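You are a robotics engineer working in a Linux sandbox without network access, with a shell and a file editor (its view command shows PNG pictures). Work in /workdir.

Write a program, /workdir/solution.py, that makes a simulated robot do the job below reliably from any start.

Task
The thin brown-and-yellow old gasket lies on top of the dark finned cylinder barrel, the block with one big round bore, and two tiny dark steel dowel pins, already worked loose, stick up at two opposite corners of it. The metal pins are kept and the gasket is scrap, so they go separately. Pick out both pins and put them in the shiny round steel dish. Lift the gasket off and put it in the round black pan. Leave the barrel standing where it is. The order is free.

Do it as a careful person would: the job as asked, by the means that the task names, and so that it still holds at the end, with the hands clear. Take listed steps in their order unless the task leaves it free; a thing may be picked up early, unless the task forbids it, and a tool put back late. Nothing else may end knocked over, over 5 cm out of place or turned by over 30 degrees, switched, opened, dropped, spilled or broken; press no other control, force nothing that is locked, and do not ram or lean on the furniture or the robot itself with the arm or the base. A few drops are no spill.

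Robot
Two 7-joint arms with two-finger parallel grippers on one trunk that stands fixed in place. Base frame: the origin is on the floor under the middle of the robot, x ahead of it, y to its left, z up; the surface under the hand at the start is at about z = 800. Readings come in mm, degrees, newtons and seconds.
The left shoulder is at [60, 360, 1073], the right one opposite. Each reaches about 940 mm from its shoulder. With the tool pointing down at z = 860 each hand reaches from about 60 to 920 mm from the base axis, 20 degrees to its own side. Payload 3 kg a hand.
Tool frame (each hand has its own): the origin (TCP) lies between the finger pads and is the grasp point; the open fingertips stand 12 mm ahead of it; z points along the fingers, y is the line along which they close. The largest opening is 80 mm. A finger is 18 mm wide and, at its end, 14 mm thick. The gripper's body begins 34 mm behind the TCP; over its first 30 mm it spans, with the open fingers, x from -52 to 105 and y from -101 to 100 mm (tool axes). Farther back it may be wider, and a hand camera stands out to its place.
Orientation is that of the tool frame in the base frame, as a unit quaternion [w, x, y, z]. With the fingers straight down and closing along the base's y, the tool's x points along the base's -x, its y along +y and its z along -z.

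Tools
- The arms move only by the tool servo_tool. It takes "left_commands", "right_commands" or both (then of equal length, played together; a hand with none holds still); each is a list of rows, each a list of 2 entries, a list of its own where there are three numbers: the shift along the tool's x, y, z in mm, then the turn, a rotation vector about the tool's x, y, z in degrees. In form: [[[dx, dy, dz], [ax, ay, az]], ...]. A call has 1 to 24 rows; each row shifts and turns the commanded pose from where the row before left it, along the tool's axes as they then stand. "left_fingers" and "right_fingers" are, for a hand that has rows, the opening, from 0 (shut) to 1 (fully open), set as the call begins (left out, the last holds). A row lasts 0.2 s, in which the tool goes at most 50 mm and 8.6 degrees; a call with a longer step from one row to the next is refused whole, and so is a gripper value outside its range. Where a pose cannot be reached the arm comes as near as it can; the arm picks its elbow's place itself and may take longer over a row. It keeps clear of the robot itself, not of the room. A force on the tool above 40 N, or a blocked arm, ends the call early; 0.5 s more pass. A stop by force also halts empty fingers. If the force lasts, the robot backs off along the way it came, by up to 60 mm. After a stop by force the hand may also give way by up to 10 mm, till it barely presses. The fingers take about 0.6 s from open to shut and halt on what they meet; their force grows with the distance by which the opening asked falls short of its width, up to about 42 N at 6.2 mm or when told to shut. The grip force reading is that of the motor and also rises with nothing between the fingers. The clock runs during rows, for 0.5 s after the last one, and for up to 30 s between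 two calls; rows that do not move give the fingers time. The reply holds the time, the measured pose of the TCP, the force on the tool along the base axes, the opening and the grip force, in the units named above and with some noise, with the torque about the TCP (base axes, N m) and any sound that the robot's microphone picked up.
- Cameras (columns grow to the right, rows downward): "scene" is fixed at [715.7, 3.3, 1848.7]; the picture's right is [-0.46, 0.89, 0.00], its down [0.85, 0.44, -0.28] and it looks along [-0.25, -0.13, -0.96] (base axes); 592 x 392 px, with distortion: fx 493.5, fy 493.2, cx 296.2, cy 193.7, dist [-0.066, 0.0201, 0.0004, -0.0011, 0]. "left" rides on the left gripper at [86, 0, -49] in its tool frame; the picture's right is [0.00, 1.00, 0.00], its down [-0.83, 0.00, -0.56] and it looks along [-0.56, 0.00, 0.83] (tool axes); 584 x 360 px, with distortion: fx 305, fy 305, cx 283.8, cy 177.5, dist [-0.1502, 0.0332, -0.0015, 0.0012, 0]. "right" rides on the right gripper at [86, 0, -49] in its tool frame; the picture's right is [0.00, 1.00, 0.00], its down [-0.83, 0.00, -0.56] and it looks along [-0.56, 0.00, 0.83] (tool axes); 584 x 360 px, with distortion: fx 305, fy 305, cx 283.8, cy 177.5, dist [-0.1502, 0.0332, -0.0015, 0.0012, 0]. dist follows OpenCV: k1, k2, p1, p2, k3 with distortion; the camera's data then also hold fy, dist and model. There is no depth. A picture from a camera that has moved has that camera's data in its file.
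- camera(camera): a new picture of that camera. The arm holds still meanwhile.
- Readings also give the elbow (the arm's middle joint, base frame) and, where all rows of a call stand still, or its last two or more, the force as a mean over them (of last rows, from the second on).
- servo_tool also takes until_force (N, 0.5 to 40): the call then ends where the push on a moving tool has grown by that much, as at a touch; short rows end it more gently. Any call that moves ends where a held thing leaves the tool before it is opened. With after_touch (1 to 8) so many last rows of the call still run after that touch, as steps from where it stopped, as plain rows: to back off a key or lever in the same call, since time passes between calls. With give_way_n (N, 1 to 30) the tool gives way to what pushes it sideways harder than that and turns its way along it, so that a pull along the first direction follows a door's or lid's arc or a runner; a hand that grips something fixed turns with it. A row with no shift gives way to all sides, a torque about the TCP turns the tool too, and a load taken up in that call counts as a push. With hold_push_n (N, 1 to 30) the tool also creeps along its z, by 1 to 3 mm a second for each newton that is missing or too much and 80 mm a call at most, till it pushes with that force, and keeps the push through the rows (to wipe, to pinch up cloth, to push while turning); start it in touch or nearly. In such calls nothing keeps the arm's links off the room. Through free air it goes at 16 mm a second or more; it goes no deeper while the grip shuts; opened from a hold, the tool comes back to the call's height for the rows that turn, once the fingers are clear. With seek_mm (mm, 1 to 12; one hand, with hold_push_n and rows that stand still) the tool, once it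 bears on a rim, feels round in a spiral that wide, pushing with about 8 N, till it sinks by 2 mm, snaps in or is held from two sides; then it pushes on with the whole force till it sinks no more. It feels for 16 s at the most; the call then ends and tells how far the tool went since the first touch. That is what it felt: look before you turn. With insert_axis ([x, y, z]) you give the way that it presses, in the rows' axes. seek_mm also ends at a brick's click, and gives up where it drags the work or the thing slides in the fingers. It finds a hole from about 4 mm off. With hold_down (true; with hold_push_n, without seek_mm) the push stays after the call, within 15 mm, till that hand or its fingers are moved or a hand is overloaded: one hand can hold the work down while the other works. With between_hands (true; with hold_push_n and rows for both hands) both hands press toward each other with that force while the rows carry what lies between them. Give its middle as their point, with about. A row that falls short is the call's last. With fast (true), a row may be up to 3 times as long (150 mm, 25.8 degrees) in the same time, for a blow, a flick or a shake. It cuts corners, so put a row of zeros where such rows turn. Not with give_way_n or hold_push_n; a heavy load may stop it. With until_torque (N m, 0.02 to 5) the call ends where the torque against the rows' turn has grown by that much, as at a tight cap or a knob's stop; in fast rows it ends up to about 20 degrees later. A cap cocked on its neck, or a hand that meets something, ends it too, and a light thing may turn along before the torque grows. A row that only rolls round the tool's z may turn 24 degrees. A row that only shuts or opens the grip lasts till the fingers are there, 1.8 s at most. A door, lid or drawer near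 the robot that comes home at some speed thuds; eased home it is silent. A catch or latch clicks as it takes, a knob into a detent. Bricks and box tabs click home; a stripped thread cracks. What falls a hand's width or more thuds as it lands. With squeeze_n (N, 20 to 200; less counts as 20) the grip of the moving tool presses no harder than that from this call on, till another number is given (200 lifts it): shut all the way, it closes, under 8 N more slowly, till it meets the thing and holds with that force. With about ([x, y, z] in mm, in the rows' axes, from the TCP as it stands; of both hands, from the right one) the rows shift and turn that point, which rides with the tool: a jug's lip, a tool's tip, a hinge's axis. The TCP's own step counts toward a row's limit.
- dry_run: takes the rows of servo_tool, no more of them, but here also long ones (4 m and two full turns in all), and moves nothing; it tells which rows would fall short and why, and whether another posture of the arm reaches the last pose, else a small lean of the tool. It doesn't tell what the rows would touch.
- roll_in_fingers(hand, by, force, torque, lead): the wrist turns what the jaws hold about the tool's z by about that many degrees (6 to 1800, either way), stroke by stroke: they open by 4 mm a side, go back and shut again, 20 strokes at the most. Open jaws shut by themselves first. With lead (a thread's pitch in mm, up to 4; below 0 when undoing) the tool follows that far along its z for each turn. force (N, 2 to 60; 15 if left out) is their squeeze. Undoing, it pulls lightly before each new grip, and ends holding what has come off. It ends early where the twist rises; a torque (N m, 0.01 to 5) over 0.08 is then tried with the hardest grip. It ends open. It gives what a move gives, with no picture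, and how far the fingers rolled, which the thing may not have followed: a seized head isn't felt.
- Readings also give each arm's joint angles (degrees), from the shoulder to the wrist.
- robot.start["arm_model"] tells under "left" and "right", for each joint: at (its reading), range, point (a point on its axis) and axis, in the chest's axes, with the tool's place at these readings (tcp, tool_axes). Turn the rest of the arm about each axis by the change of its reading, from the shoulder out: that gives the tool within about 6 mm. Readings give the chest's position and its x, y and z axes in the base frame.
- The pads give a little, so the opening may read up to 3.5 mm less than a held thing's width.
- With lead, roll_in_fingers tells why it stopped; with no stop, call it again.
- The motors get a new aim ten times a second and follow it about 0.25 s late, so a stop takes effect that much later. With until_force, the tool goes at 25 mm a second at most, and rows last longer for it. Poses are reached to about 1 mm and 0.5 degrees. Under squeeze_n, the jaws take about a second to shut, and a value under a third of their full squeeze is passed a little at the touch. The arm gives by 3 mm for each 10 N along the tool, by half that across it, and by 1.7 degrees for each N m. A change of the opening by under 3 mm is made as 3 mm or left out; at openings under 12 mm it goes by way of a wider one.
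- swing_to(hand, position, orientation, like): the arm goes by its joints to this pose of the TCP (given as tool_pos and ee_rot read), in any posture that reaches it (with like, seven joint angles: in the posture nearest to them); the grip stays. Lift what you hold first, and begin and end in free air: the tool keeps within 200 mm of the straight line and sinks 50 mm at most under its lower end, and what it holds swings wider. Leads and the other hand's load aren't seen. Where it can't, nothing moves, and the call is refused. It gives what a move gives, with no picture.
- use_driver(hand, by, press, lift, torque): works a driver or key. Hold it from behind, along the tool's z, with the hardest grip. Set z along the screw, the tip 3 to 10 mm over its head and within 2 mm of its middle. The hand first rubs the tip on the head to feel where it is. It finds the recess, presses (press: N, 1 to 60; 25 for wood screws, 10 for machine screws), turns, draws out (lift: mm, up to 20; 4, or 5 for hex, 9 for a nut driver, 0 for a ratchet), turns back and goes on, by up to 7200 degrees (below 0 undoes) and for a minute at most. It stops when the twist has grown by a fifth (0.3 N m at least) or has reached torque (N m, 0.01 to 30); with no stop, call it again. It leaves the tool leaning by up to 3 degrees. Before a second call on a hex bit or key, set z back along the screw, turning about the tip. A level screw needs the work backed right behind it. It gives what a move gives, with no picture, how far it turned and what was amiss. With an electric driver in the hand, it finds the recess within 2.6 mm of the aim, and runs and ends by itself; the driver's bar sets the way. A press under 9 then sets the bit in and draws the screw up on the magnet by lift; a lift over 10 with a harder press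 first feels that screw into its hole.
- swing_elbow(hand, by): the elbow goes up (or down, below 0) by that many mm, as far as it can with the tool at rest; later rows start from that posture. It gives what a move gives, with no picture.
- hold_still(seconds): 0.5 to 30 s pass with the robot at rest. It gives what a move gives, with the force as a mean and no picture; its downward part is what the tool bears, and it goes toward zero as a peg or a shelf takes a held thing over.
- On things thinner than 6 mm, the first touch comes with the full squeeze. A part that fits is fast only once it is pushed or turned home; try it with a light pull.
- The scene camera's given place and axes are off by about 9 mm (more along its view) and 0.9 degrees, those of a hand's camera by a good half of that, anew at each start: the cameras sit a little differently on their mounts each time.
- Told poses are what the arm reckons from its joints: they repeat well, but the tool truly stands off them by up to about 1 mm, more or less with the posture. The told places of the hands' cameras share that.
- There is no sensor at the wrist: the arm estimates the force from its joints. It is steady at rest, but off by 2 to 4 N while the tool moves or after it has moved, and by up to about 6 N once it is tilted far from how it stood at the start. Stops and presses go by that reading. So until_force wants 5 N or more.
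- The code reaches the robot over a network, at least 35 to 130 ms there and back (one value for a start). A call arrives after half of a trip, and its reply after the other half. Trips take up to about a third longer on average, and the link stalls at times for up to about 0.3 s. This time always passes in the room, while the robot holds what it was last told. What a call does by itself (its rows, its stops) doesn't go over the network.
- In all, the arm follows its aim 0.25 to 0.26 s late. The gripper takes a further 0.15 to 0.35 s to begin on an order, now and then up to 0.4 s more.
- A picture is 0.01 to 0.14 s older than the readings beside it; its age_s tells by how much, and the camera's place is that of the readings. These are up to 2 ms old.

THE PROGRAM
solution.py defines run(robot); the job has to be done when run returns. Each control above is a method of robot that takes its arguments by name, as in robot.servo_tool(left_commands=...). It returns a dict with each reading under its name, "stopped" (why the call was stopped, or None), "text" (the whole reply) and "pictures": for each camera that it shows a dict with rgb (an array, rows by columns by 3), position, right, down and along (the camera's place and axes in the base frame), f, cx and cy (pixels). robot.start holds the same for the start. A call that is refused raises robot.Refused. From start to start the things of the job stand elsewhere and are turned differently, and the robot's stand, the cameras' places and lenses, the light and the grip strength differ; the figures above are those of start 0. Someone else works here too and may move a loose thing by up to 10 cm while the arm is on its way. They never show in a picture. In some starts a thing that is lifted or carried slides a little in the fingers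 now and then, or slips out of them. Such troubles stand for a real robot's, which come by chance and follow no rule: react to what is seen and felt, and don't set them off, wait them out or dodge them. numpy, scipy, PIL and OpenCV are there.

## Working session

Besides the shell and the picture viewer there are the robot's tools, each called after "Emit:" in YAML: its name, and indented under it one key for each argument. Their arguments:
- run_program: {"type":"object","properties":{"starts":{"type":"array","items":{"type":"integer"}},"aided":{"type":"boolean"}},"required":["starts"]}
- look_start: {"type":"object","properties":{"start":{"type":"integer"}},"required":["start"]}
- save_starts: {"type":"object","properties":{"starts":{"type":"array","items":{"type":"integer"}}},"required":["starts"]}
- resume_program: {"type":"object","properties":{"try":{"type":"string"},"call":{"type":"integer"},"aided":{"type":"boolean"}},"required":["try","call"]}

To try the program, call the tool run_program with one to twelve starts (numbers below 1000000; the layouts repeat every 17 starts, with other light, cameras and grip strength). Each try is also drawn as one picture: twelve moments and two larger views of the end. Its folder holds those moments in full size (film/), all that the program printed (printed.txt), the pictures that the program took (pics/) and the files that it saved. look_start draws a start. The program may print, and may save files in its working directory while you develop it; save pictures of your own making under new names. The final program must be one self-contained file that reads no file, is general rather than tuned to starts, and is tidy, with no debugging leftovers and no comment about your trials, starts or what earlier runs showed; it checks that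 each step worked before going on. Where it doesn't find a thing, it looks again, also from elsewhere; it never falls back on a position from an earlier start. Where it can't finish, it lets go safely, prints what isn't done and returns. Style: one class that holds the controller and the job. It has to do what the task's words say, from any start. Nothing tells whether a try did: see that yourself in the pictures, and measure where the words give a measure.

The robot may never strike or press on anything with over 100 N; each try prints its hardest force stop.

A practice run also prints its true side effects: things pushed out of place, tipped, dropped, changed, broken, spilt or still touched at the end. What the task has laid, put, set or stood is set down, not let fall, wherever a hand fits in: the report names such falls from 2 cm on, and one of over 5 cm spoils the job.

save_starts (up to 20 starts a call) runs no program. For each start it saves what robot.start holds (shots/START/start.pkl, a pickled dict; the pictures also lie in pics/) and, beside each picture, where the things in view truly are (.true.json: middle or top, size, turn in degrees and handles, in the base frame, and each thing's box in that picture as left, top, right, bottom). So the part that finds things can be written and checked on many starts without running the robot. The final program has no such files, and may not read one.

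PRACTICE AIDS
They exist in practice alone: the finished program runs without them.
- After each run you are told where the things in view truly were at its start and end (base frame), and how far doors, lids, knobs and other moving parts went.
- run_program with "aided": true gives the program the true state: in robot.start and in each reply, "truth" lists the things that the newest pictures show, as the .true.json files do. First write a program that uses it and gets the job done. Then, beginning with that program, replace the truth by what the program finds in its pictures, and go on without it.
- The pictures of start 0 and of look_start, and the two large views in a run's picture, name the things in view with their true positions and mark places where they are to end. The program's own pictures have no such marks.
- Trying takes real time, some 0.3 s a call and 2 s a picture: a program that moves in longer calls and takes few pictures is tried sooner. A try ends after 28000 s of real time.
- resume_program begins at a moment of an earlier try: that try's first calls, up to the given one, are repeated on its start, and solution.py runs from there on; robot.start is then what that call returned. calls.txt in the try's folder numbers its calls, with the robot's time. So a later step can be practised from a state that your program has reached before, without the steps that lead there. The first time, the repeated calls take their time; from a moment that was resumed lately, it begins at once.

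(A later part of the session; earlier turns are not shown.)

View /workdir/dev/m0.png

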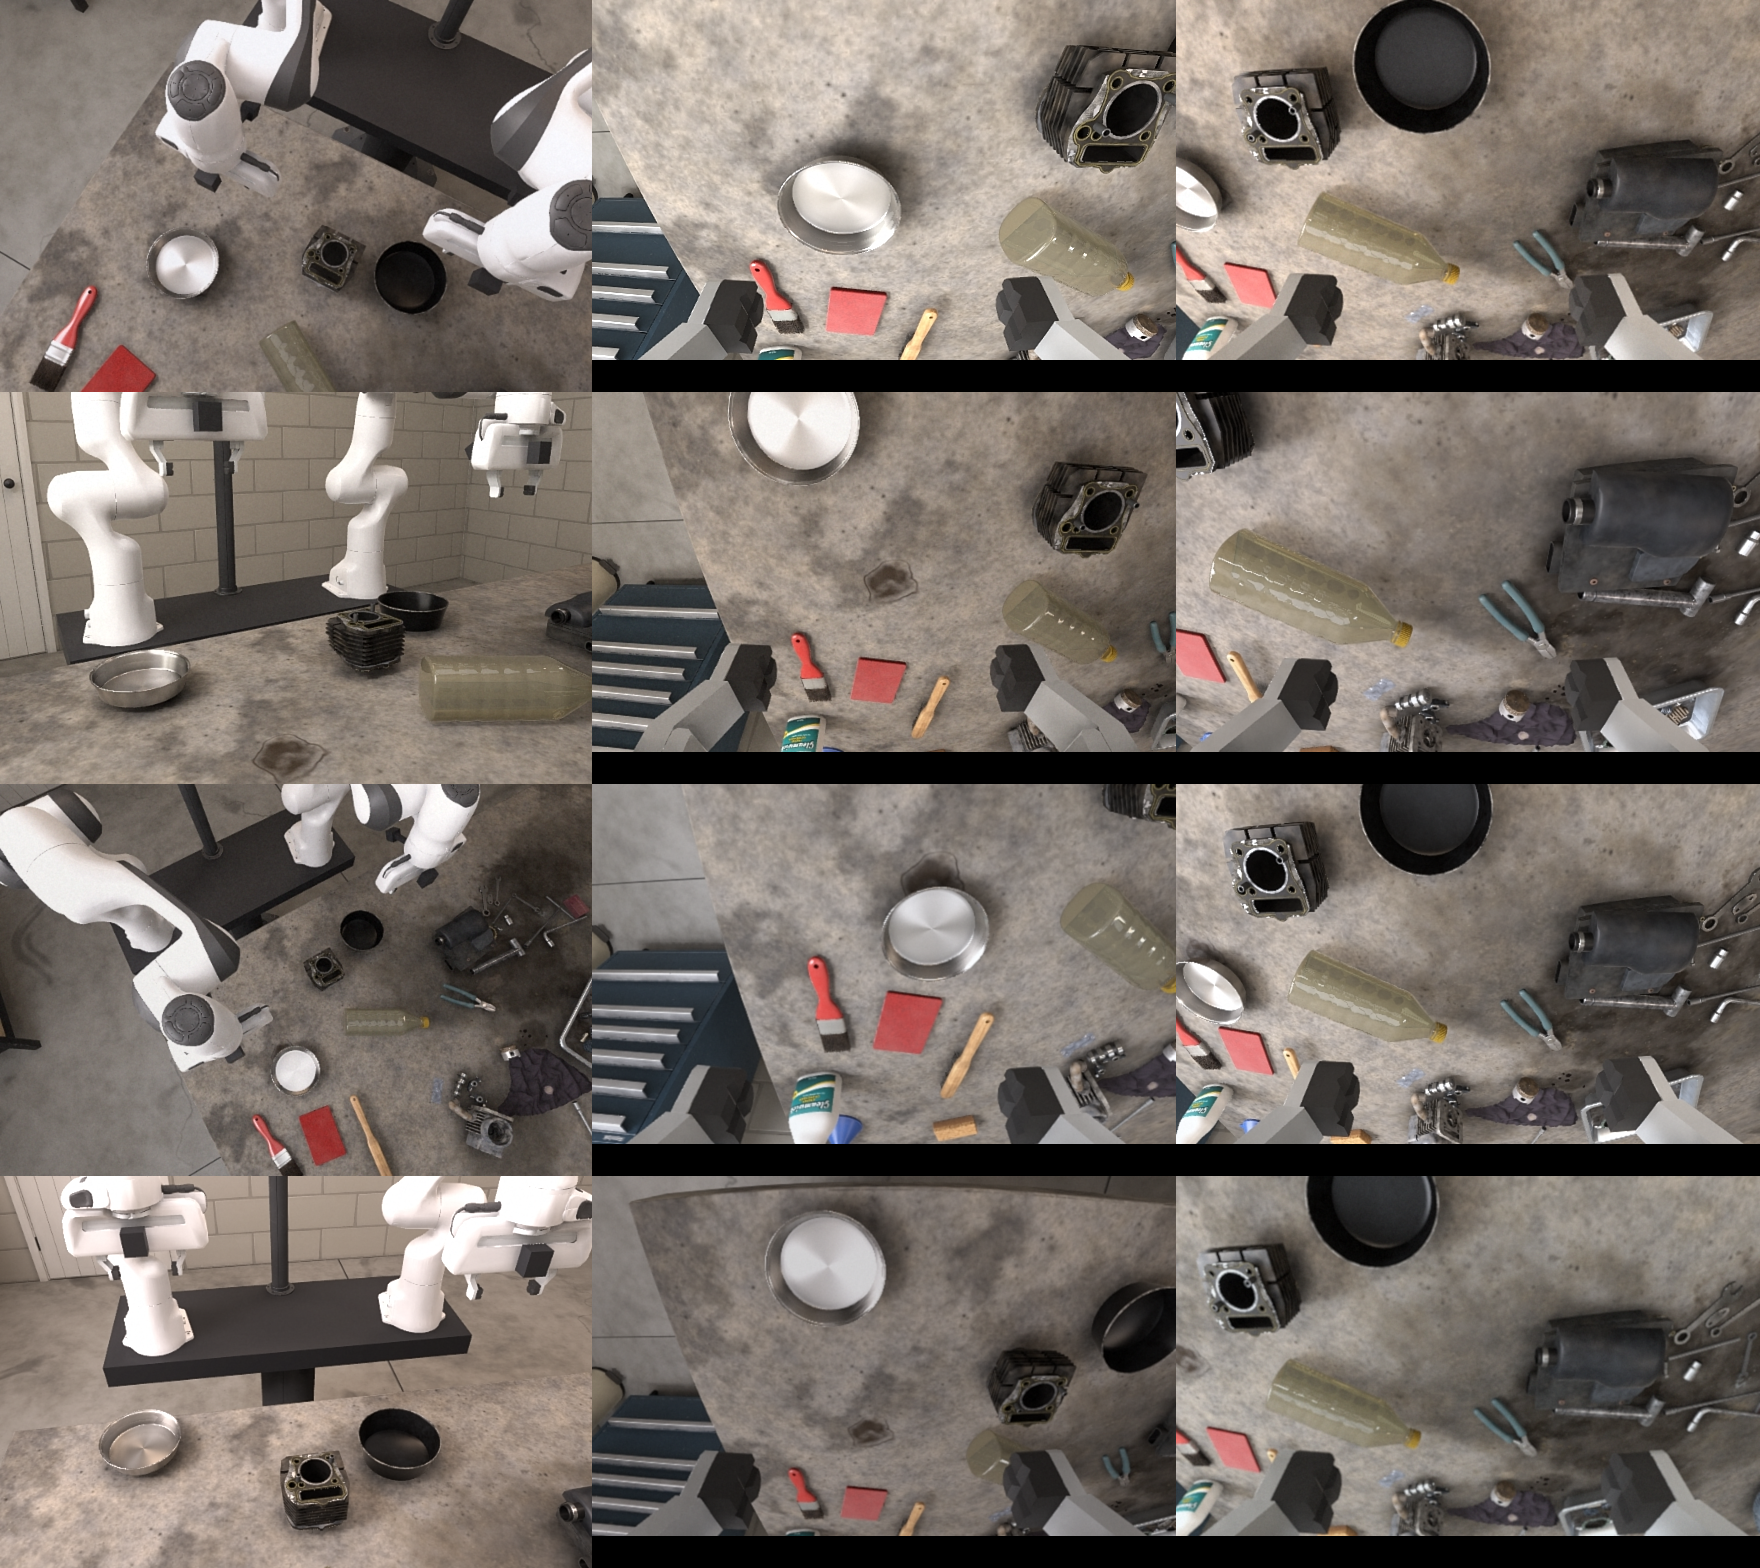

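```bash
cd /workdir; cat > dev/base.py <<'E'
import numpy as np, cv2, pickle, time
from scipy.spatial.transform import Rotation as Rot

def down(yaw=0.0, pitch=0.0, roll=0.0):
    """tool pointing down; yaw about base z; pitch about tool y; roll about tool x"""
    R0 = np.diag([-1.0, 1.0, -1.0])
    return Rot.from_euler('z', yaw, degrees=True).as_matrix() @ R0 @ Rot.from_euler('y', pitch, degrees=True).as_matrix() @ Rot.from_euler('x', roll, degrees=True).as_matrix()

def quat(R):
    x, y, z, w = Rot.from_matrix(R).as_quat()
    return [float(w), float(x), float(y), float(z)]

class Dev:
    def __init__(s, robot):
        s.r = robot; s.last = robot.start; s.n = 0; s.log = []
    def pose(s, h):
        w, x, y, z = s.last[h + '_ee_rot']
        return np.array(s.last[h + '_tool_pos'], float), Rot.from_quat([x, y, z, w]).as_matrix()
    def rows(s, p, R, p1, R1, step=45, turn=8):
        rv = Rot.from_matrix(R.T @ R1).as_rotvec()
        n = int(max(1, np.ceil(np.linalg.norm(p1 - p) / step), np.ceil(np.degrees(np.linalg.norm(rv)) / turn)))
        out = []
        for i in range(n):
            Ri = R @ Rot.from_rotvec(rv * i / n).as_matrix()
            out.append([(Ri.T @ (p1 - p) / n).tolist(), np.degrees(rv / n).tolist()])
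        return out
    def servo(s, h, rows, fingers=None, **kw):
        if fingers is not None: kw[h + '_fingers'] = fingers
        kw[h + '_commands'] = rows
        s.last = s.r.servo_tool(**kw)
        return s.last
    def go(s, h, p1, R1=None, fingers=None, step=45, turn=8, **kw):
        p, R = s.pose(h)
        p1 = np.array(p1, float)
        if R1 is None: R1 = R
        rows = s.rows(p, R, p1, R1, step, turn)
        for i in range(0, len(rows), 24):
            o = s.servo(h, rows[i:i + 24], fingers, **kw)
            if o['stopped']: break
        p, R = s.pose(h)
        print('go', h, p1.round(1), 'err', (p - p1).round(1), 'rot %.2f' % np.degrees(Rot.from_matrix(R.T @ R1).magnitude()), 'F', o[h + '_contact_force'], 'w', o[h + '_grip_width'], o[h+'_gripper_force'], o['stopped'], 't', o['t'], list(o.get('pictures', {})))
        return o
    def grip(s, h, w, n=4, **kw):
        o = s.servo(h, [[[0, 0, 0], [0, 0, 0]]] * n, w / 80, **kw)
        print('grip', h, w, '->', o[h + '_grip_width'], o[h + '_gripper_force'], 'F', o[h + '_contact_force'], o[h + '_tool_pos'], o['stopped'])
        return o
    def snap(s, c, tag=''):
        o = s.r.camera(camera=c)
        pic = o['pictures'][c]
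        rec = {k: v for k, v in o.items() if k != 'pictures'}
        rec['pic'] = pic; rec['cam'] = c; rec['tag'] = tag
        pickle.dump(rec, open('snap_%03d.pkl' % s.n, 'wb'))
        s.n += 1
        return o
    def things(s, o=None):
        o = o or s.r.start
        T = {}
        t = o['truth']
        if isinstance(t, dict): t = t.get('things', t)
        for u in t: T.setdefault(u['name'], []).append(u)
        return T
    def look_pose(s, target, dist, yaw, pitch):
        R = down(yaw, pitch)
        cam = np.array(target, float) - dist * (R @ np.array([-0.5623, 0, 0.8269]))
        return cam - R @ np.array([86, 0, -49.0]), R
E
cat > dev/e1.py <<'E'
def run(robot):
    d = Dev(robot)
    print(robot.start['truth'])
    print([m for m in dir(robot) if not m.startswith('__')])
    T = d.things()
    g = np.array(T['old head gasket'][0]['centre'])
    h = 'right'
    for dist, yaw, pitch in [(220,0,0),(220,0,34),(140,0,34),(140,0,0),(140,45,0),(140,90,0),(140,90,-25),(140,0,-25),(140,-45,-25),(140,-45,0)]:
        p, R = d.look_pose(g, dist, yaw, pitch)
        print(dist, yaw, pitch, p)
        if p[2] < 935: 
            p[2] = 935
        o = d.go(h, p, R)
        print(o['text'])
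        o = d.snap(h)
    print(o['text']); print(o.keys()); print(o['truth'])
E
cat dev/base.py dev/e1.py > solution.py
```

```text
(no output)
```

Emit:
run_program:
  starts: [0]
  aided: true

```text
start 0: the program ran to its end; ended at 18 s after 20 calls; force stops 0; side effects: none; picture: runs/002_start0/film.png
truly, at the start (base frame, mm): dowel pin middle [545.0, -30.0, 896.0], turned -90.0 degrees; steel parts dish middle [684.0, -271.0, 821.0], turned -70.0 degrees; dowel pin middle [515.0, 30.0, 896.0], turned -90.0 degrees; old head gasket middle [545.0, -6.0, 889.0], turned -90.0 degrees; drain pan middle [493.0, 160.0, 826.0], turned 96.0 degrees; cylinder barrel middle [540.0, -2.0, 844.0], turned -90.0 degrees; petrol bottle middle [782.0, 79.0, 843.0], turned 149.0 degrees
truly, at the end (base frame, mm): dowel pin middle [545.0, -30.0, 896.0], turned -90.0 degrees; steel parts dish middle [684.0, -271.0, 821.0], turned -70.0 degrees; dowel pin middle [515.0, 30.0, 896.0], turned -90.0 degrees; old head gasket middle [545.0, -6.0, 889.0], turned -90.0 degrees; drain pan middle [493.0, 160.0, 826.0], turned 96.0 degrees; cylinder barrel middle [540.0, -2.0, 844.0], turned -90.0 degrees; petrol bottle middle [782.0, 79.0, 843.0], turned 149.0 degrees; bottle cap middle [847.0, 188.0, 843.0], turned 149.0 degrees
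row 6: the arm would meet the other arm; short by 3.0 mm and 7.0 degrees)
right joints allow a turn about the tool's z of: [20.0, -30.0]
chest position: [-0.0, 0.1, 1073.0]
chest axes: [[1.0, 0.0, 0.0], [0.0, 1.0, 0.0], [0.0, 0.0, 1.0]]
140 -45 0 [550.14632315 -11.14632315 955.766     ]
go right [550.1 -11.1 955.8] err [-21.8  17.6  -3.8] rot 26.57 F [-2.0, -0.4, 0.4] w 80.0 0.1 None t 17.7 []
t: 17.7
left_tool_pos: [491.3, 199.6, 1137.1]
left_ee_rot: [0.0, 0.0, 1.0, 0.0]
left_contact_force: [0.0, -0.9, 0.9]
left_torque: [0.08, 0.04, 0.0]
left_grip_width: 80.0
left_gripper_force: 0.1
left_joint angles: [10.4, -17.8, 9.0, 127.8, 2.9, 69.9, 18.0]
left_elbow: [39.2, 350.9, 1398.8]
right_tool_pos: [528.3, 6.5, 952.0]
right_ee_rot: [0.206, 0.305, 0.927, -0.071]
right_contact_force: [-2.0, -0.4, 0.4]
right_torque: [-0.02, -0.26, 0.09]
right_grip_width: 80.0
right_gripper_force: 0.1
right_joint angles: [50.5, 15.4, -7.7, 118.8, -32.5, 46.2, 102.4]
right_elbow: [172.0, -241.1, 1356.0]
right hand out of reach, approached as far as the arm can: row 1 (row 1: the arm would meet the other arm; short by 7.0 mm and 7.0 degrees)
right joints allow a turn about the tool's z of: [20.0, -30.0]
chest position: [-0.0, 0.1, 1073.0]
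chest axes: [[1.0, 0.0, 0.0], [0.0, 1.0, 0.0], [0.0, 0.0, 1.0]]
taken
dict_keys(['stopped', 'text', 'taken', 'truth', 'pictures'])
[{'name': 'dowel pin', 'centre': [545.0, -30.0, 896.0], 'size': [8.0, 8.0, 14.0], 'yaw': -90.0, 'tilt': 0, 'foot_top_z': [889.0, 903.0]}, {'name': 'steel parts dish', 'centre': [684.0, -271.0, 821.0], 'size': [150.0, 146.0, 42.0], 'yaw': -70.0, 'tilt': 0, 'foot_top_z': [800.0, 842.0]}, {'name': 'dowel pin', 'centre': [515.0, 30.0, 896.0], 'size': [8.0, 8.0, 14.0], 'yaw': -90.0, 'tilt': 0, 'foot_top_z': [889.0, 903.0]}, {'name': 'old head gasket', 'centre': [545.0, -6.0, 889.0], 'size': [92.0, 102.0, 1.0], 'yaw': -90.0, 'tilt': 0, 'foot_top_z': [888.0, 889.0]}, {'name': 'drain pan', 'centre': [493.0, 160.0, 826.0], 'size': [152.0, 148.0, 53.0], 'yaw': 96.0, 'tilt': 0, 'foot_top_z': [800.0, 853.0]}, {'name': 'cylinder barrel', 'centre': [540.0, -2.0, 844.0], 'size': [108.0, 111.0, 88.0], 'yaw': -90.0, 'tilt': 0, 'foot_top_z': [800.0, 888.0]}, {'name': 'petrol bottle', 'centre': [782.0, 79.0, 843.0], 'size': [86.0, 86.0, 263.0], 'yaw': 149.0, 'tilt': 90, 'foot_top_z': [797.0, 889.0]}, {'name': 'bottle cap', 'centre': [847.0, 188.0, 843.0], 'size': [34.0, 34.0, 16.0], 'yaw': 149.0, 'tilt': 90, 'foot_top_z': [825.0, 861.0]}]
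```

```bash
cd /workdir; ls -R runs/002_start0; grep -E "^go|^\[|^[0-9]|reach|allow" runs/002_start0/printed.txt | cut -c1-260; cat runs/002_start0/calls.txt | cut -c1-200 | head
```

```text
runs/002_start0:
calls.txt
film
film.png
pics
printed.txt
snap_000.pkl
snap_001.pkl
snap_002.pkl
snap_003.pkl
snap_004.pkl
snap_005.pkl
snap_006.pkl
snap_007.pkl
snap_008.pkl
snap_009.pkl
solution.py

runs/002_start0/film:
00_0s.png
01_0s.png
02_6s.png
03_6s.png
04_6s.png
05_12s.png
06_12s.png
07_17s.png
08_17s.png
09_17s.png
10_18s.png
11_18s.png

runs/002_start0/pics:
000_left.json
000_left.png
000_right.json
000_right.png
000_scene.json
000_scene.png
002_right.json
002_right.png
004_right.json
004_right.png
006_right.json
006_right.png
009_right.json
009_right.png
011_right.json
011_right.png
013_right.json
013_right.png
016_right.json
016_right.png
018_right.json
018_right.png
020_right.json
020_right.png
023_right.json
023_right.png
[{'name': 'dowel pin', 'centre': [545.0, -30.0, 896.0], 'size': [8.0, 8.0, 14.0], 'yaw': -90.0, 'tilt': 0, 'foot_top_z': [889.0, 903.0]}, {'name': 'steel parts dish', 'centre': [684.0, -271.0, 821.0], 'size': [150.0, 146.0, 42.0], 'yaw': -70.0, 'tilt': 0, 'foo
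['Refused', '_answer', '_n', 'start']
220 0 0 [ 507.294   -6.    1021.918]
go right [ 507.3   -6.  1021.9] err [0.  0.5 0.1] rot 0.26 F [-1.8, -0.3, 0.7] w 80.0 0.1 None t 1.8 []
right joints allow a turn about the tool's z of: [80.0, -250.0]
220 0 34 [ 588.06711163   -6.         1020.27894369]
go right [ 588.1   -6.  1020.3] err [ 0.4 -0.2 -0.1] rot 0.41 F [-2.2, 1.1, 1.4] w 80.0 0.2 None t 3.6 []
right joints allow a turn about the tool's z of: [90.0, -260.0]
140 0 34 [588.36880885  -6.         940.28171662]
go right [588.4  -6.  940.3] err [-0.3  0.4 -0.2] rot 0.55 F [-1.7, 1.8, 1.4] w 80.0 0.1 None t 4.7 []
right joints allow a turn about the tool's z of: [90.0, -260.0]
140 0 0 [552.278  -6.    955.766]
go right [552.3  -6.  955.8] err [ 0.  -0.1  0.2] rot 0.49 F [-1.4, -0.3, 0.1] w 80.0 0.1 None t 6.4 []
right joints allow a turn about the tool's z of: [80.0, -280.0]
140 45 0 [ 5.50146323e+02 -8.53676847e-01  9.55766000e+02]
go right [ 5.501e+02 -9.000e-01  9.558e+02] err [ 0.3 -0.2  0.5] rot 0.33 F [-1.1, -0.8, -1.6] w 80.0 0.1 None t 8.3 []
right joints allow a turn about the tool's z of: [130.0, -230.0]
140 90 0 [545.      1.278 955.766]
go right [545.    1.3 955.8] err [-0.4  0.5 -0.5] rot 0.23 F [-0.7, -0.4, 0.0] w 80.0 0.0 None t 10.2 []
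right joints allow a turn about the tool's z of: [170.0, -190.0]
140 90 -25 [545.         -27.62042279 952.58636142]
go right [545.  -27.6 952.6] err [-0.4 -0.2  0.3] rot 0.24 F [-3.2, 0.8, 0.5] w 80.0 0.1 None t 11.8 []
right joints allow a turn about the tool's z of: [200.0, -180.0]
140 0 -25 [523.37957721  -6.         952.58636142]
go right [523.4  -6.  952.6] err [ 0.8 -0.3  0.1] rot 0.27 F [-1.7, -1.3, 0.0] w 80.0 0.2 None t 14.9 []
right joints allow a turn about the tool's z of: [50.0, -280.0]
140 -45 -25 [529.71205243   9.28794757 952.58636142]
go right [529.7   9.3 952.6] err [-1.5 -2.6 -0.7] rot 8.51 F [-1.9, -0.4, 0.3] w 80.0 0.0 None t 16.8 []
right hand out of reach, approached as far as the arm can: row 6 (row 6: the arm would meet the other arm; short by 3.0 mm and 7.0 degrees)
right joints allow a turn about the tool's z of: [20.0, -30.0]
140 -45 0 [550.14632315 -11.14632315 955.766     ]
go right [550.1 -11.1 955.8] err [-21.8  17.6  -3.8] rot 26.57 F [-2.0, -0.4, 0.4] w 80.0 0.1 None t 17.7 []
right hand out of reach, approached as far as the arm can: row 1 (row 1: the arm would meet the other arm; short by 7.0 mm and 7.0 degrees)
right joints allow a turn about the tool's z of: [20.0, -30.0]
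[{'name': 'dowel pin', 'centre': [545.0, -30.0, 896.0], 'size': [8.0, 8.0, 14.0], 'yaw': -90.0, 'tilt': 0, 'foot_top_z': [889.0, 903.0]}, {'name': 'steel parts dish', 'centre': [684.0, -271.0, 821.0], 'size': [150.0, 146.0, 42.0], 'yaw': -70.0, 'tilt': 0, 'foo
1 1.8 s servo_tool
2 1.9 s camera
3 3.6 s servo_tool
4 3.7 s camera
5 4.7 s servo_tool
6 4.8 s camera
7 6.4 s servo_tool
8 6.5 s camera
9 8.3 s servo_tool
10 8.4 s camera
```

View /workdir/runs/002_start0/film.png

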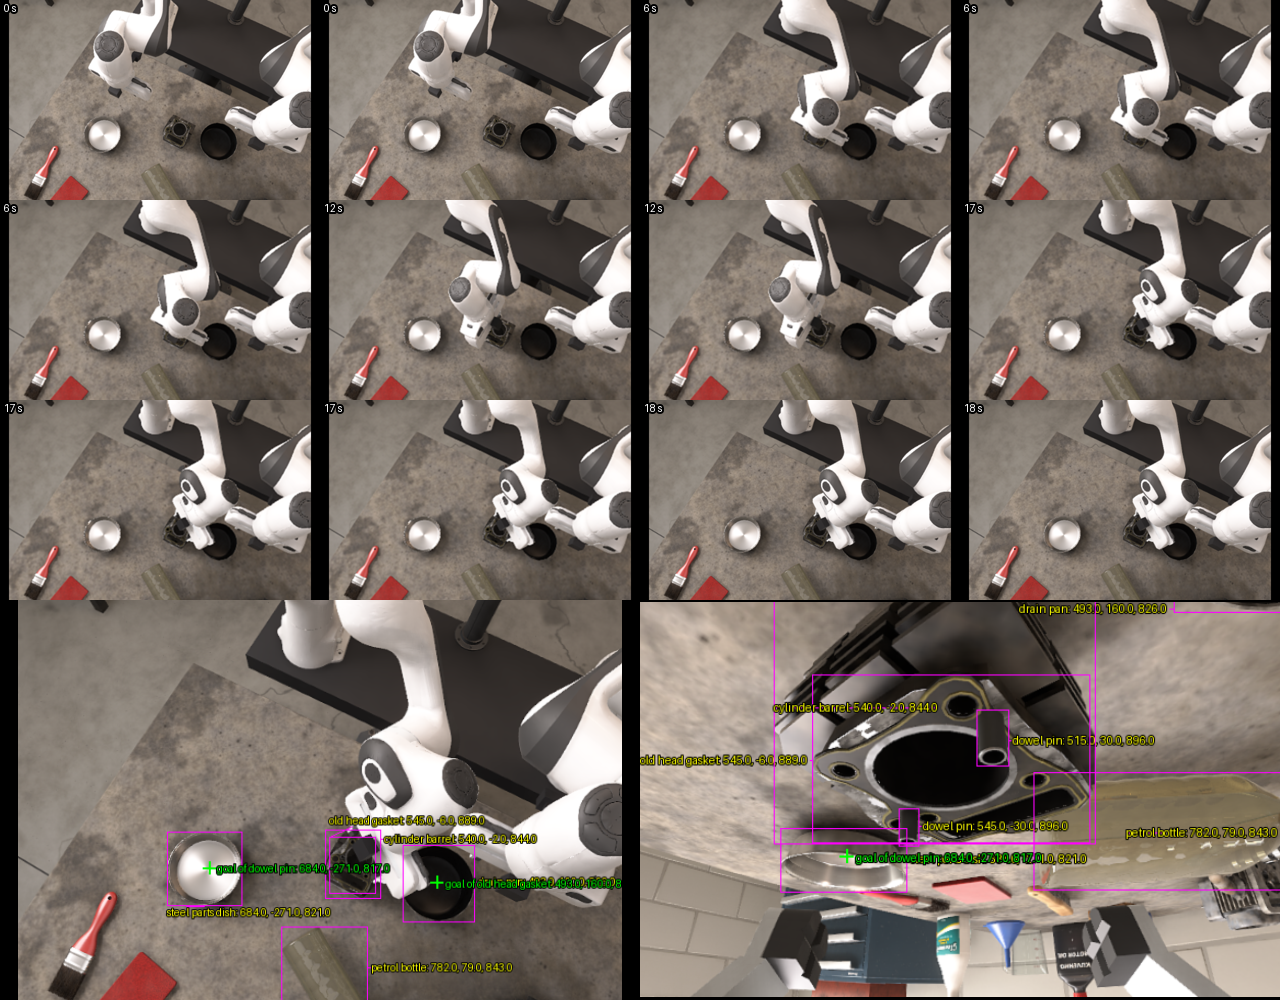

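```bash
cd /workdir; cat > dev/mont.py <<'E'
import sys,pickle,glob,cv2,numpy as np
def load(run):
    return [pickle.load(open(f,'rb')) for f in sorted(glob.glob(f'{run}/snap_*.pkl'))]
def mont(ims,cols,out,scale=1):
    h=max(i.shape[0] for i in ims); w=max(i.shape[1] for i in ims)
    rows=(len(ims)+cols-1)//cols
    M=np.zeros((rows*h,cols*w,3),np.uint8)
    for k,i in enumerate(ims):
        if i.ndim==2: i=np.dstack([i]*3)
        M[k//cols*h:k//cols*h+i.shape[0],k%cols*w:k%cols*w+i.shape[1]]=i
    if scale!=1: M=cv2.resize(M,None,fx=scale,fy=scale,interpolation=cv2.INTER_CUBIC if scale>1 else cv2.INTER_AREA)
    cv2.imwrite(out,M[...,::-1])
if __name__=='__main__':
    S=load(sys.argv[1])
    idx=list(map(int,sys.argv[4].split(','))) if len(sys.argv)>4 else range(len(S))
    mont([S[i]['pic']['rgb'] for i in idx],int(sys.argv[2]),'/workdir/dev/v.png',float(sys.argv[3]))
E
python3 dev/mont.py runs/002_start0 2 1.5 1,2,3,5,6,7
```

```text
(no output)
```

View /workdir/dev/v.png

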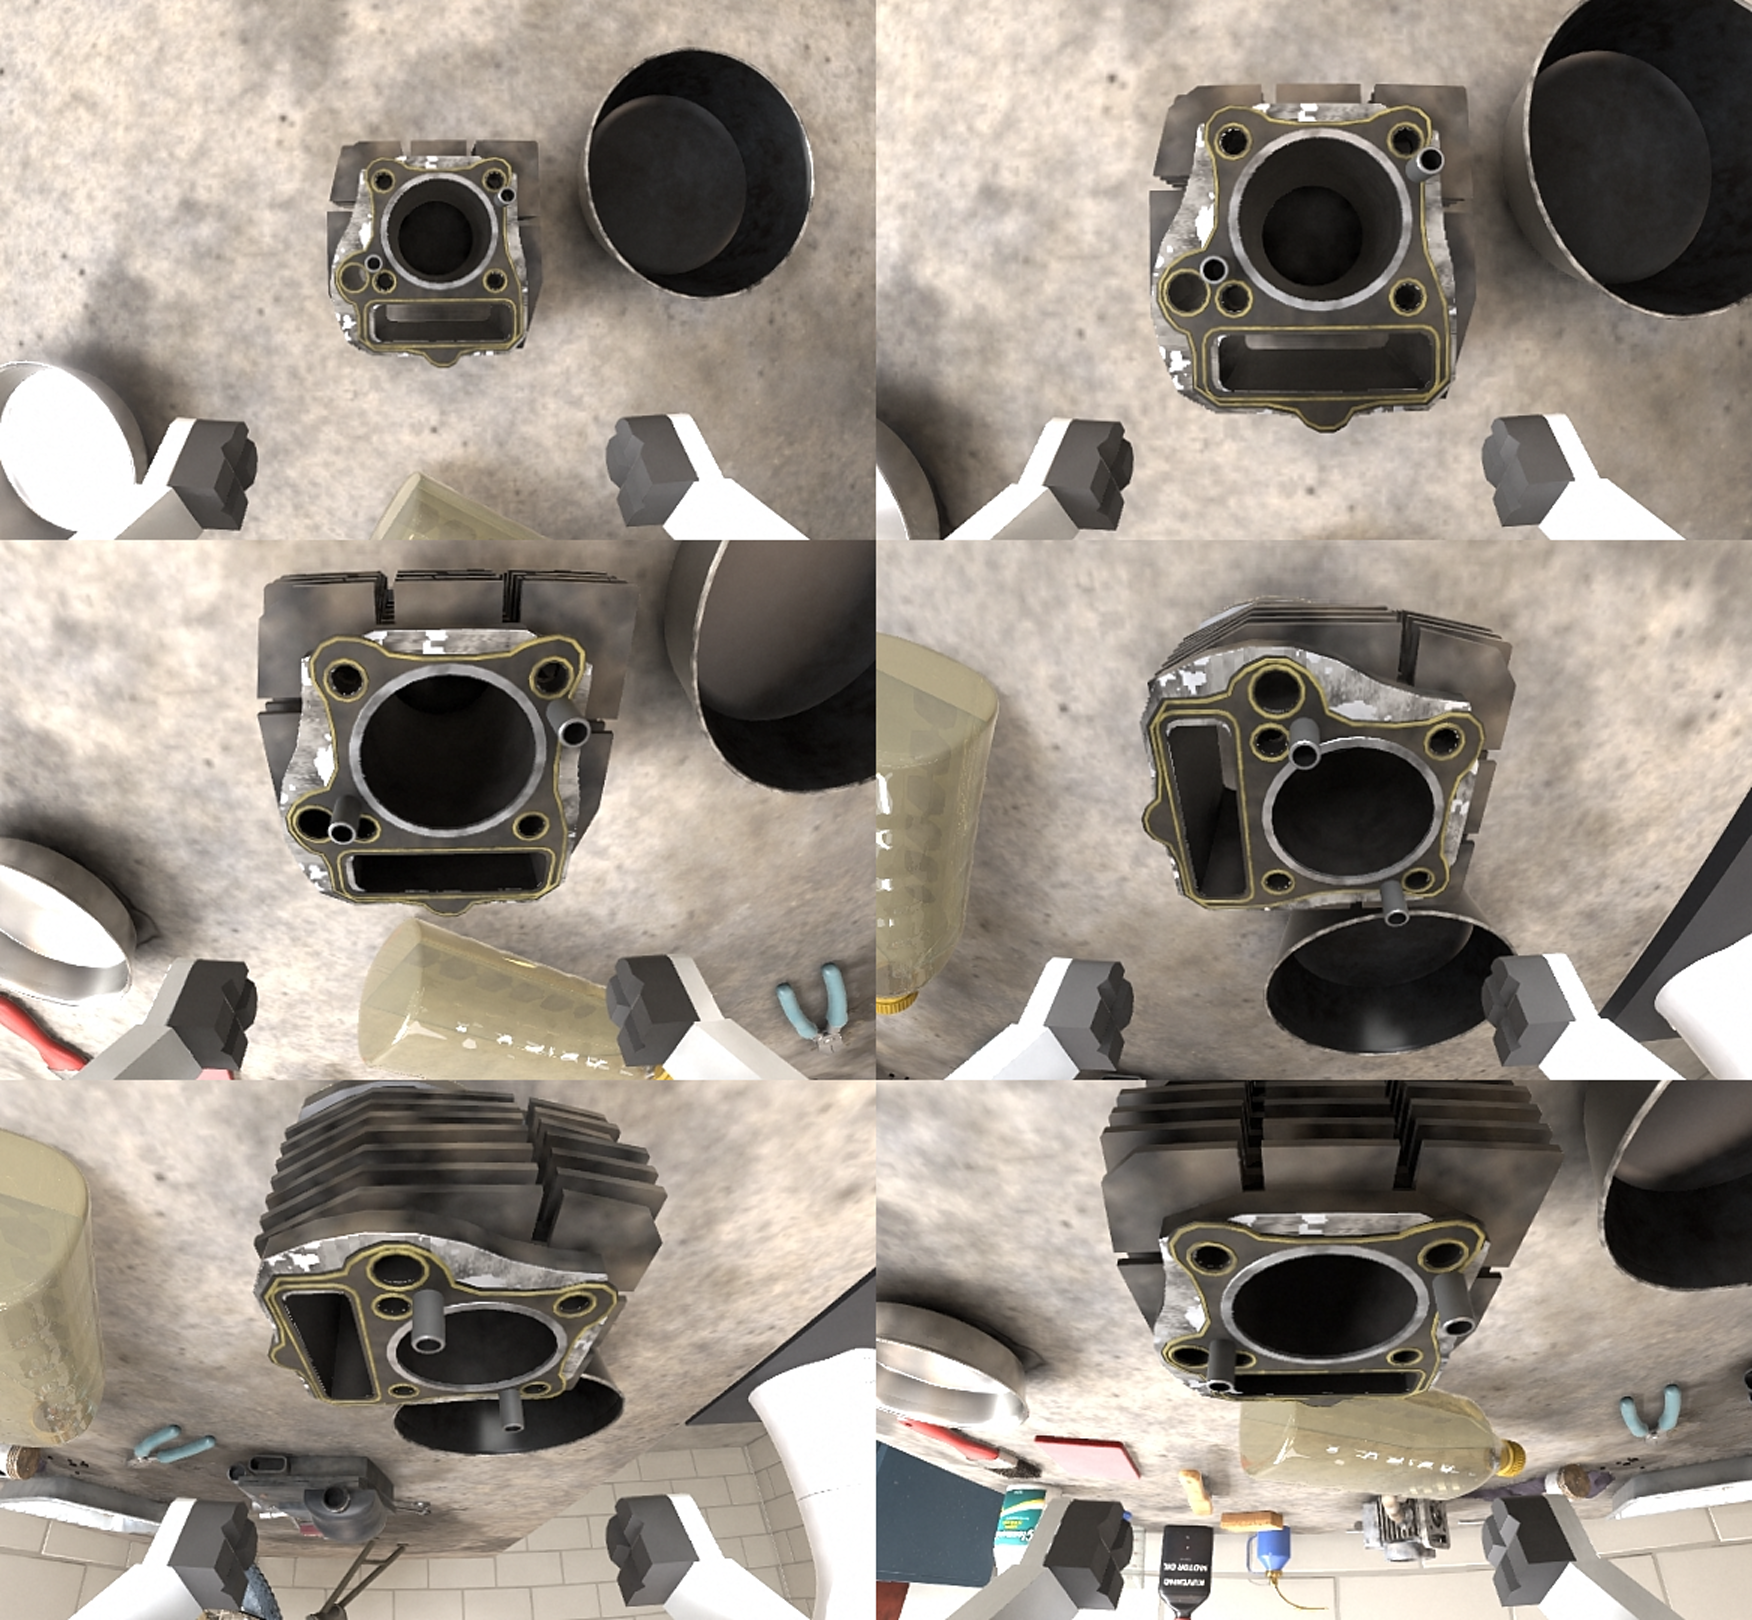

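```bash
cd /workdir; cat runs/002_start0/pics/004_right.json; echo; cat > dev/geo.py <<'E'
import sys; sys.path.insert(0,'/workdir/dev')
import numpy as np, cv2
from scipy.spatial.transform import Rotation as Rot
from scipy.optimize import least_squares
def camRp(pic):
    R=np.array([pic['right'],pic['down'],pic['along']],float).T
    u,_,vt=np.linalg.svd(R); return u@vt,np.array(pic['position'],float)
def corr(pic,m):
    R,p=camRp(pic)
    return R@Rot.from_rotvec(m[3:6]).as_matrix(), p+R@m[:3]
def proj(pic,X,m=np.zeros(6)):
    R,p=corr(pic,m)
    q=(X-p)@R
    x,y=q[...,0]/q[...,2],q[...,1]/q[...,2]
    k1,k2,p1,p2,k3=pic['dist']
    r2=x*x+y*y; g=1+k1*r2+k2*r2*r2+k3*r2**3
    return np.stack([pic['f']*(x*g+2*p1*x*y+p2*(r2+2*x*x))+pic['cx'],pic['fy']*(y*g+p1*(r2+2*y*y)+2*p2*x*y)+pic['cy']],-1)
def ortho(pic,c,z,half,res,m=np.zeros(6)):
    a=np.arange(-half,half+1e-6,res)
    Y,X=np.meshgrid(c[1]+a,c[0]+a)   # rows = x, cols = y
    uv=proj(pic,np.stack([X,Y,np.full_like(X,z)],-1),m).astype(np.float32)
    return cv2.remap(pic['rgb'],uv[...,0],uv[...,1],cv2.INTER_CUBIC)
E
cat > dev/t1.py <<'E'
from geo import *
from mont import *
S=load('/workdir/runs/002_start0')
mont([ortho(s['pic'],(545,-6),889,65,0.25) for s in S[:9]],3,'/workdir/dev/v.png')
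E
cd dev; python3 t1.py
```

```text
{"position": [544.0, -6.6, 1109.4], "right": [-0.0015, 1.0, 0.0021], "down": [0.9999, 0.0015, 0.0119], "along": [0.0119, 0.0021, -0.9999], "f": 305.0, "cx": 283.8, "cy": 177.5, "fy": 305.0, "dist": [-0.1502, 0.0332, -0.0015, 0.0012, 0], "model": "radial", "age_s": 0.024}
```

View /workdir/dev/v.png

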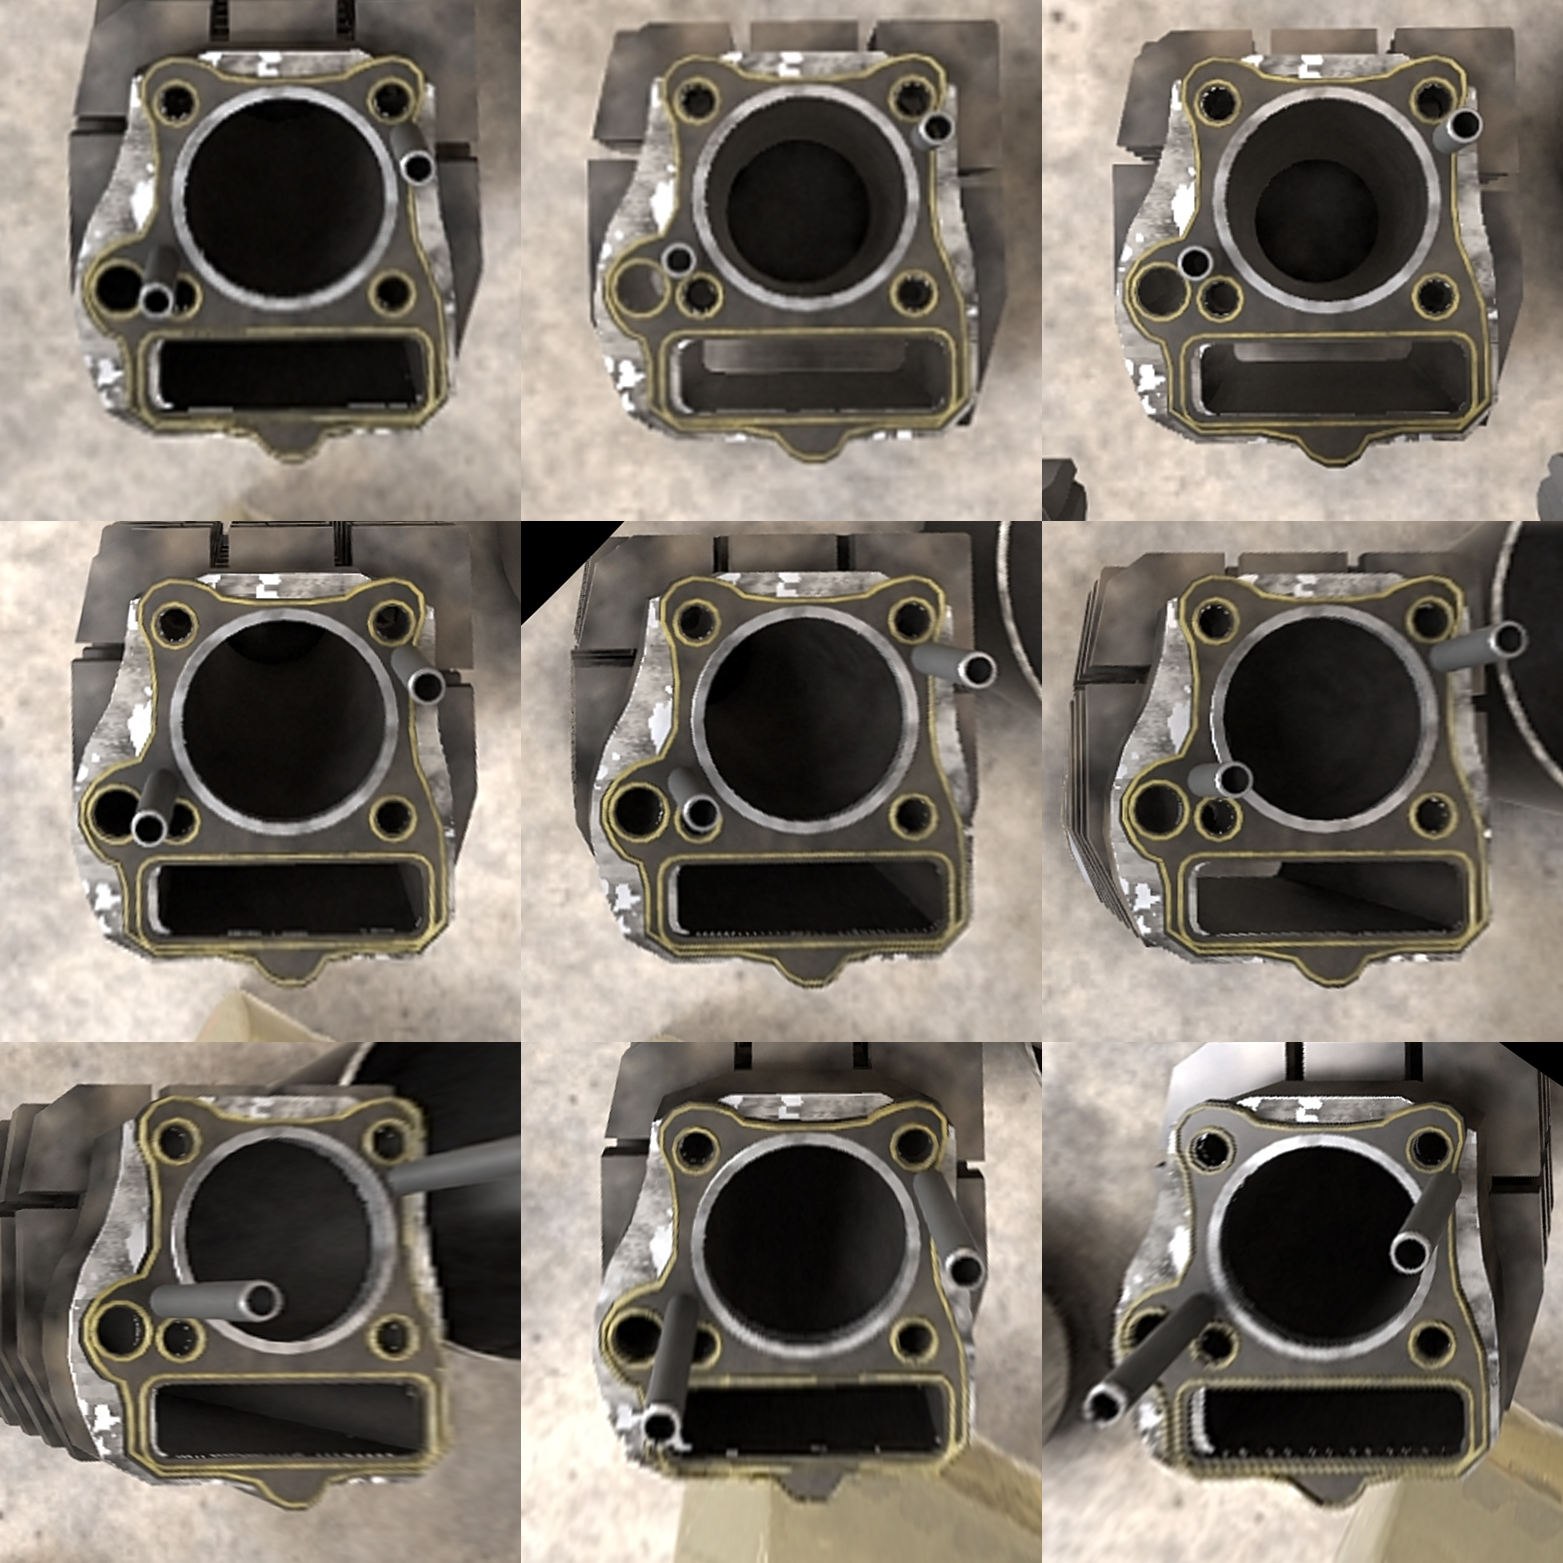

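```bash
cd /workdir/dev; cat > t2.py <<'E'
from geo import *
from mont import *
S=load('/workdir/runs/002_start0')
P=[s['pic'] for s in S[:8]]
c=(545,-6); half=65; res=.25
m=np.zeros(6); z=889.
def yel(im):
    f=im.astype(np.float32); return np.clip((f[...,0]+f[...,1])/2-f[...,2]-10,0,80)+0.15*f.mean(2)
for it in range(3):
    O=[yel(ortho(p,c,z,half,res,m)) for p in P]
    ref=O[2]
    pts=[(505,-32),(503,12),(555,22),(575,28),(592,-6),(583,-40),(562,-10),(530,-36),(535,28),(503,-8),(585,20),(558,-48)]
    obs=[]
    for k,(x,y) in enumerate(pts):
        r=int((x-c[0]+half)/res); q=int((y-c[1]+half)/res); w=32; sr=24
        T=ref[r-w:r+w+1,q-w:q+w+1]
        for i,o in enumerate(O):
            cc=cv2.matchTemplate(o[r-w-sr:r+w+sr+1,q-w-sr:q+w+sr+1],T,cv2.TM_CCOEFF_NORMED)
            a,b=np.unravel_index(cc.argmax(),cc.shape)
            if cc.max()<.6 or min(a,b)==0 or max(a,b)==2*sr: continue
            da=(cc[a-1,b]-cc[a+1,b])/2/(cc[a-1,b]+cc[a+1,b]-2*cc[a,b]); db=(cc[a,b-1]-cc[a,b+1])/2/(cc[a,b-1]+cc[a,b+1]-2*cc[a,b])
            X=np.array([x+(a+da-sr)*res,y+(b+db-sr)*res,z])
            obs.append((k,i,proj(P[i],X,m)))
    def f(v):
        return np.concatenate([proj(P[i],np.array([v[7+2*k],v[8+2*k],v[6]]),v[:6])-uv for k,i,uv in obs])
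    r=least_squares(f,np.r_[m,z,np.ravel(pts)],loss='soft_l1',f_scale=.3)
    m=r.x[:6]; z=r.x[6]; print(len(obs),m[:3].round(2),np.degrees(m[3:]).round(2),z,np.median(np.abs(r.fun)),np.abs(r.fun).max())
np.save('m0.npy',np.r_[m,z])
O=[ortho(p,c,z,60,.08,m) for p in P]
F=np.median(np.array([O[i] for i in (2,3,4,5,1)]),0).astype(np.uint8)
np.save('fused.npy',F)
F=F.copy()
for v in range(-60,61,10):
    k=int(round((v+60)/.08))
    cv2.line(F,(k,0),(k,1500),(0,120,255),1); cv2.line(F,(0,k),(1500,k),(0,120,255),1)
    cv2.putText(F,str(v),(k+2,14),0,.5,(255,0,0),1); cv2.putText(F,str(v),(2,k-2),0,.5,(255,0,0),1)
cv2.imwrite('v.png',F[...,::-1])
E
python3 t2.py
```

```text
95 [-0.33 -1.2   2.08] [-0.55 -0.13  0.65] 889.6297453460879 0.1591118687838673 3.5882783493379407
95 [-0.36 -1.22  2.27] [-0.55 -0.12  0.69] 889.6107068829322 0.1445360711854704 2.8073772190112436
95 [-0.36 -1.22  2.24] [-0.56 -0.12  0.7 ] 889.620986367438 0.13830737723434083 2.8016856389795635
```

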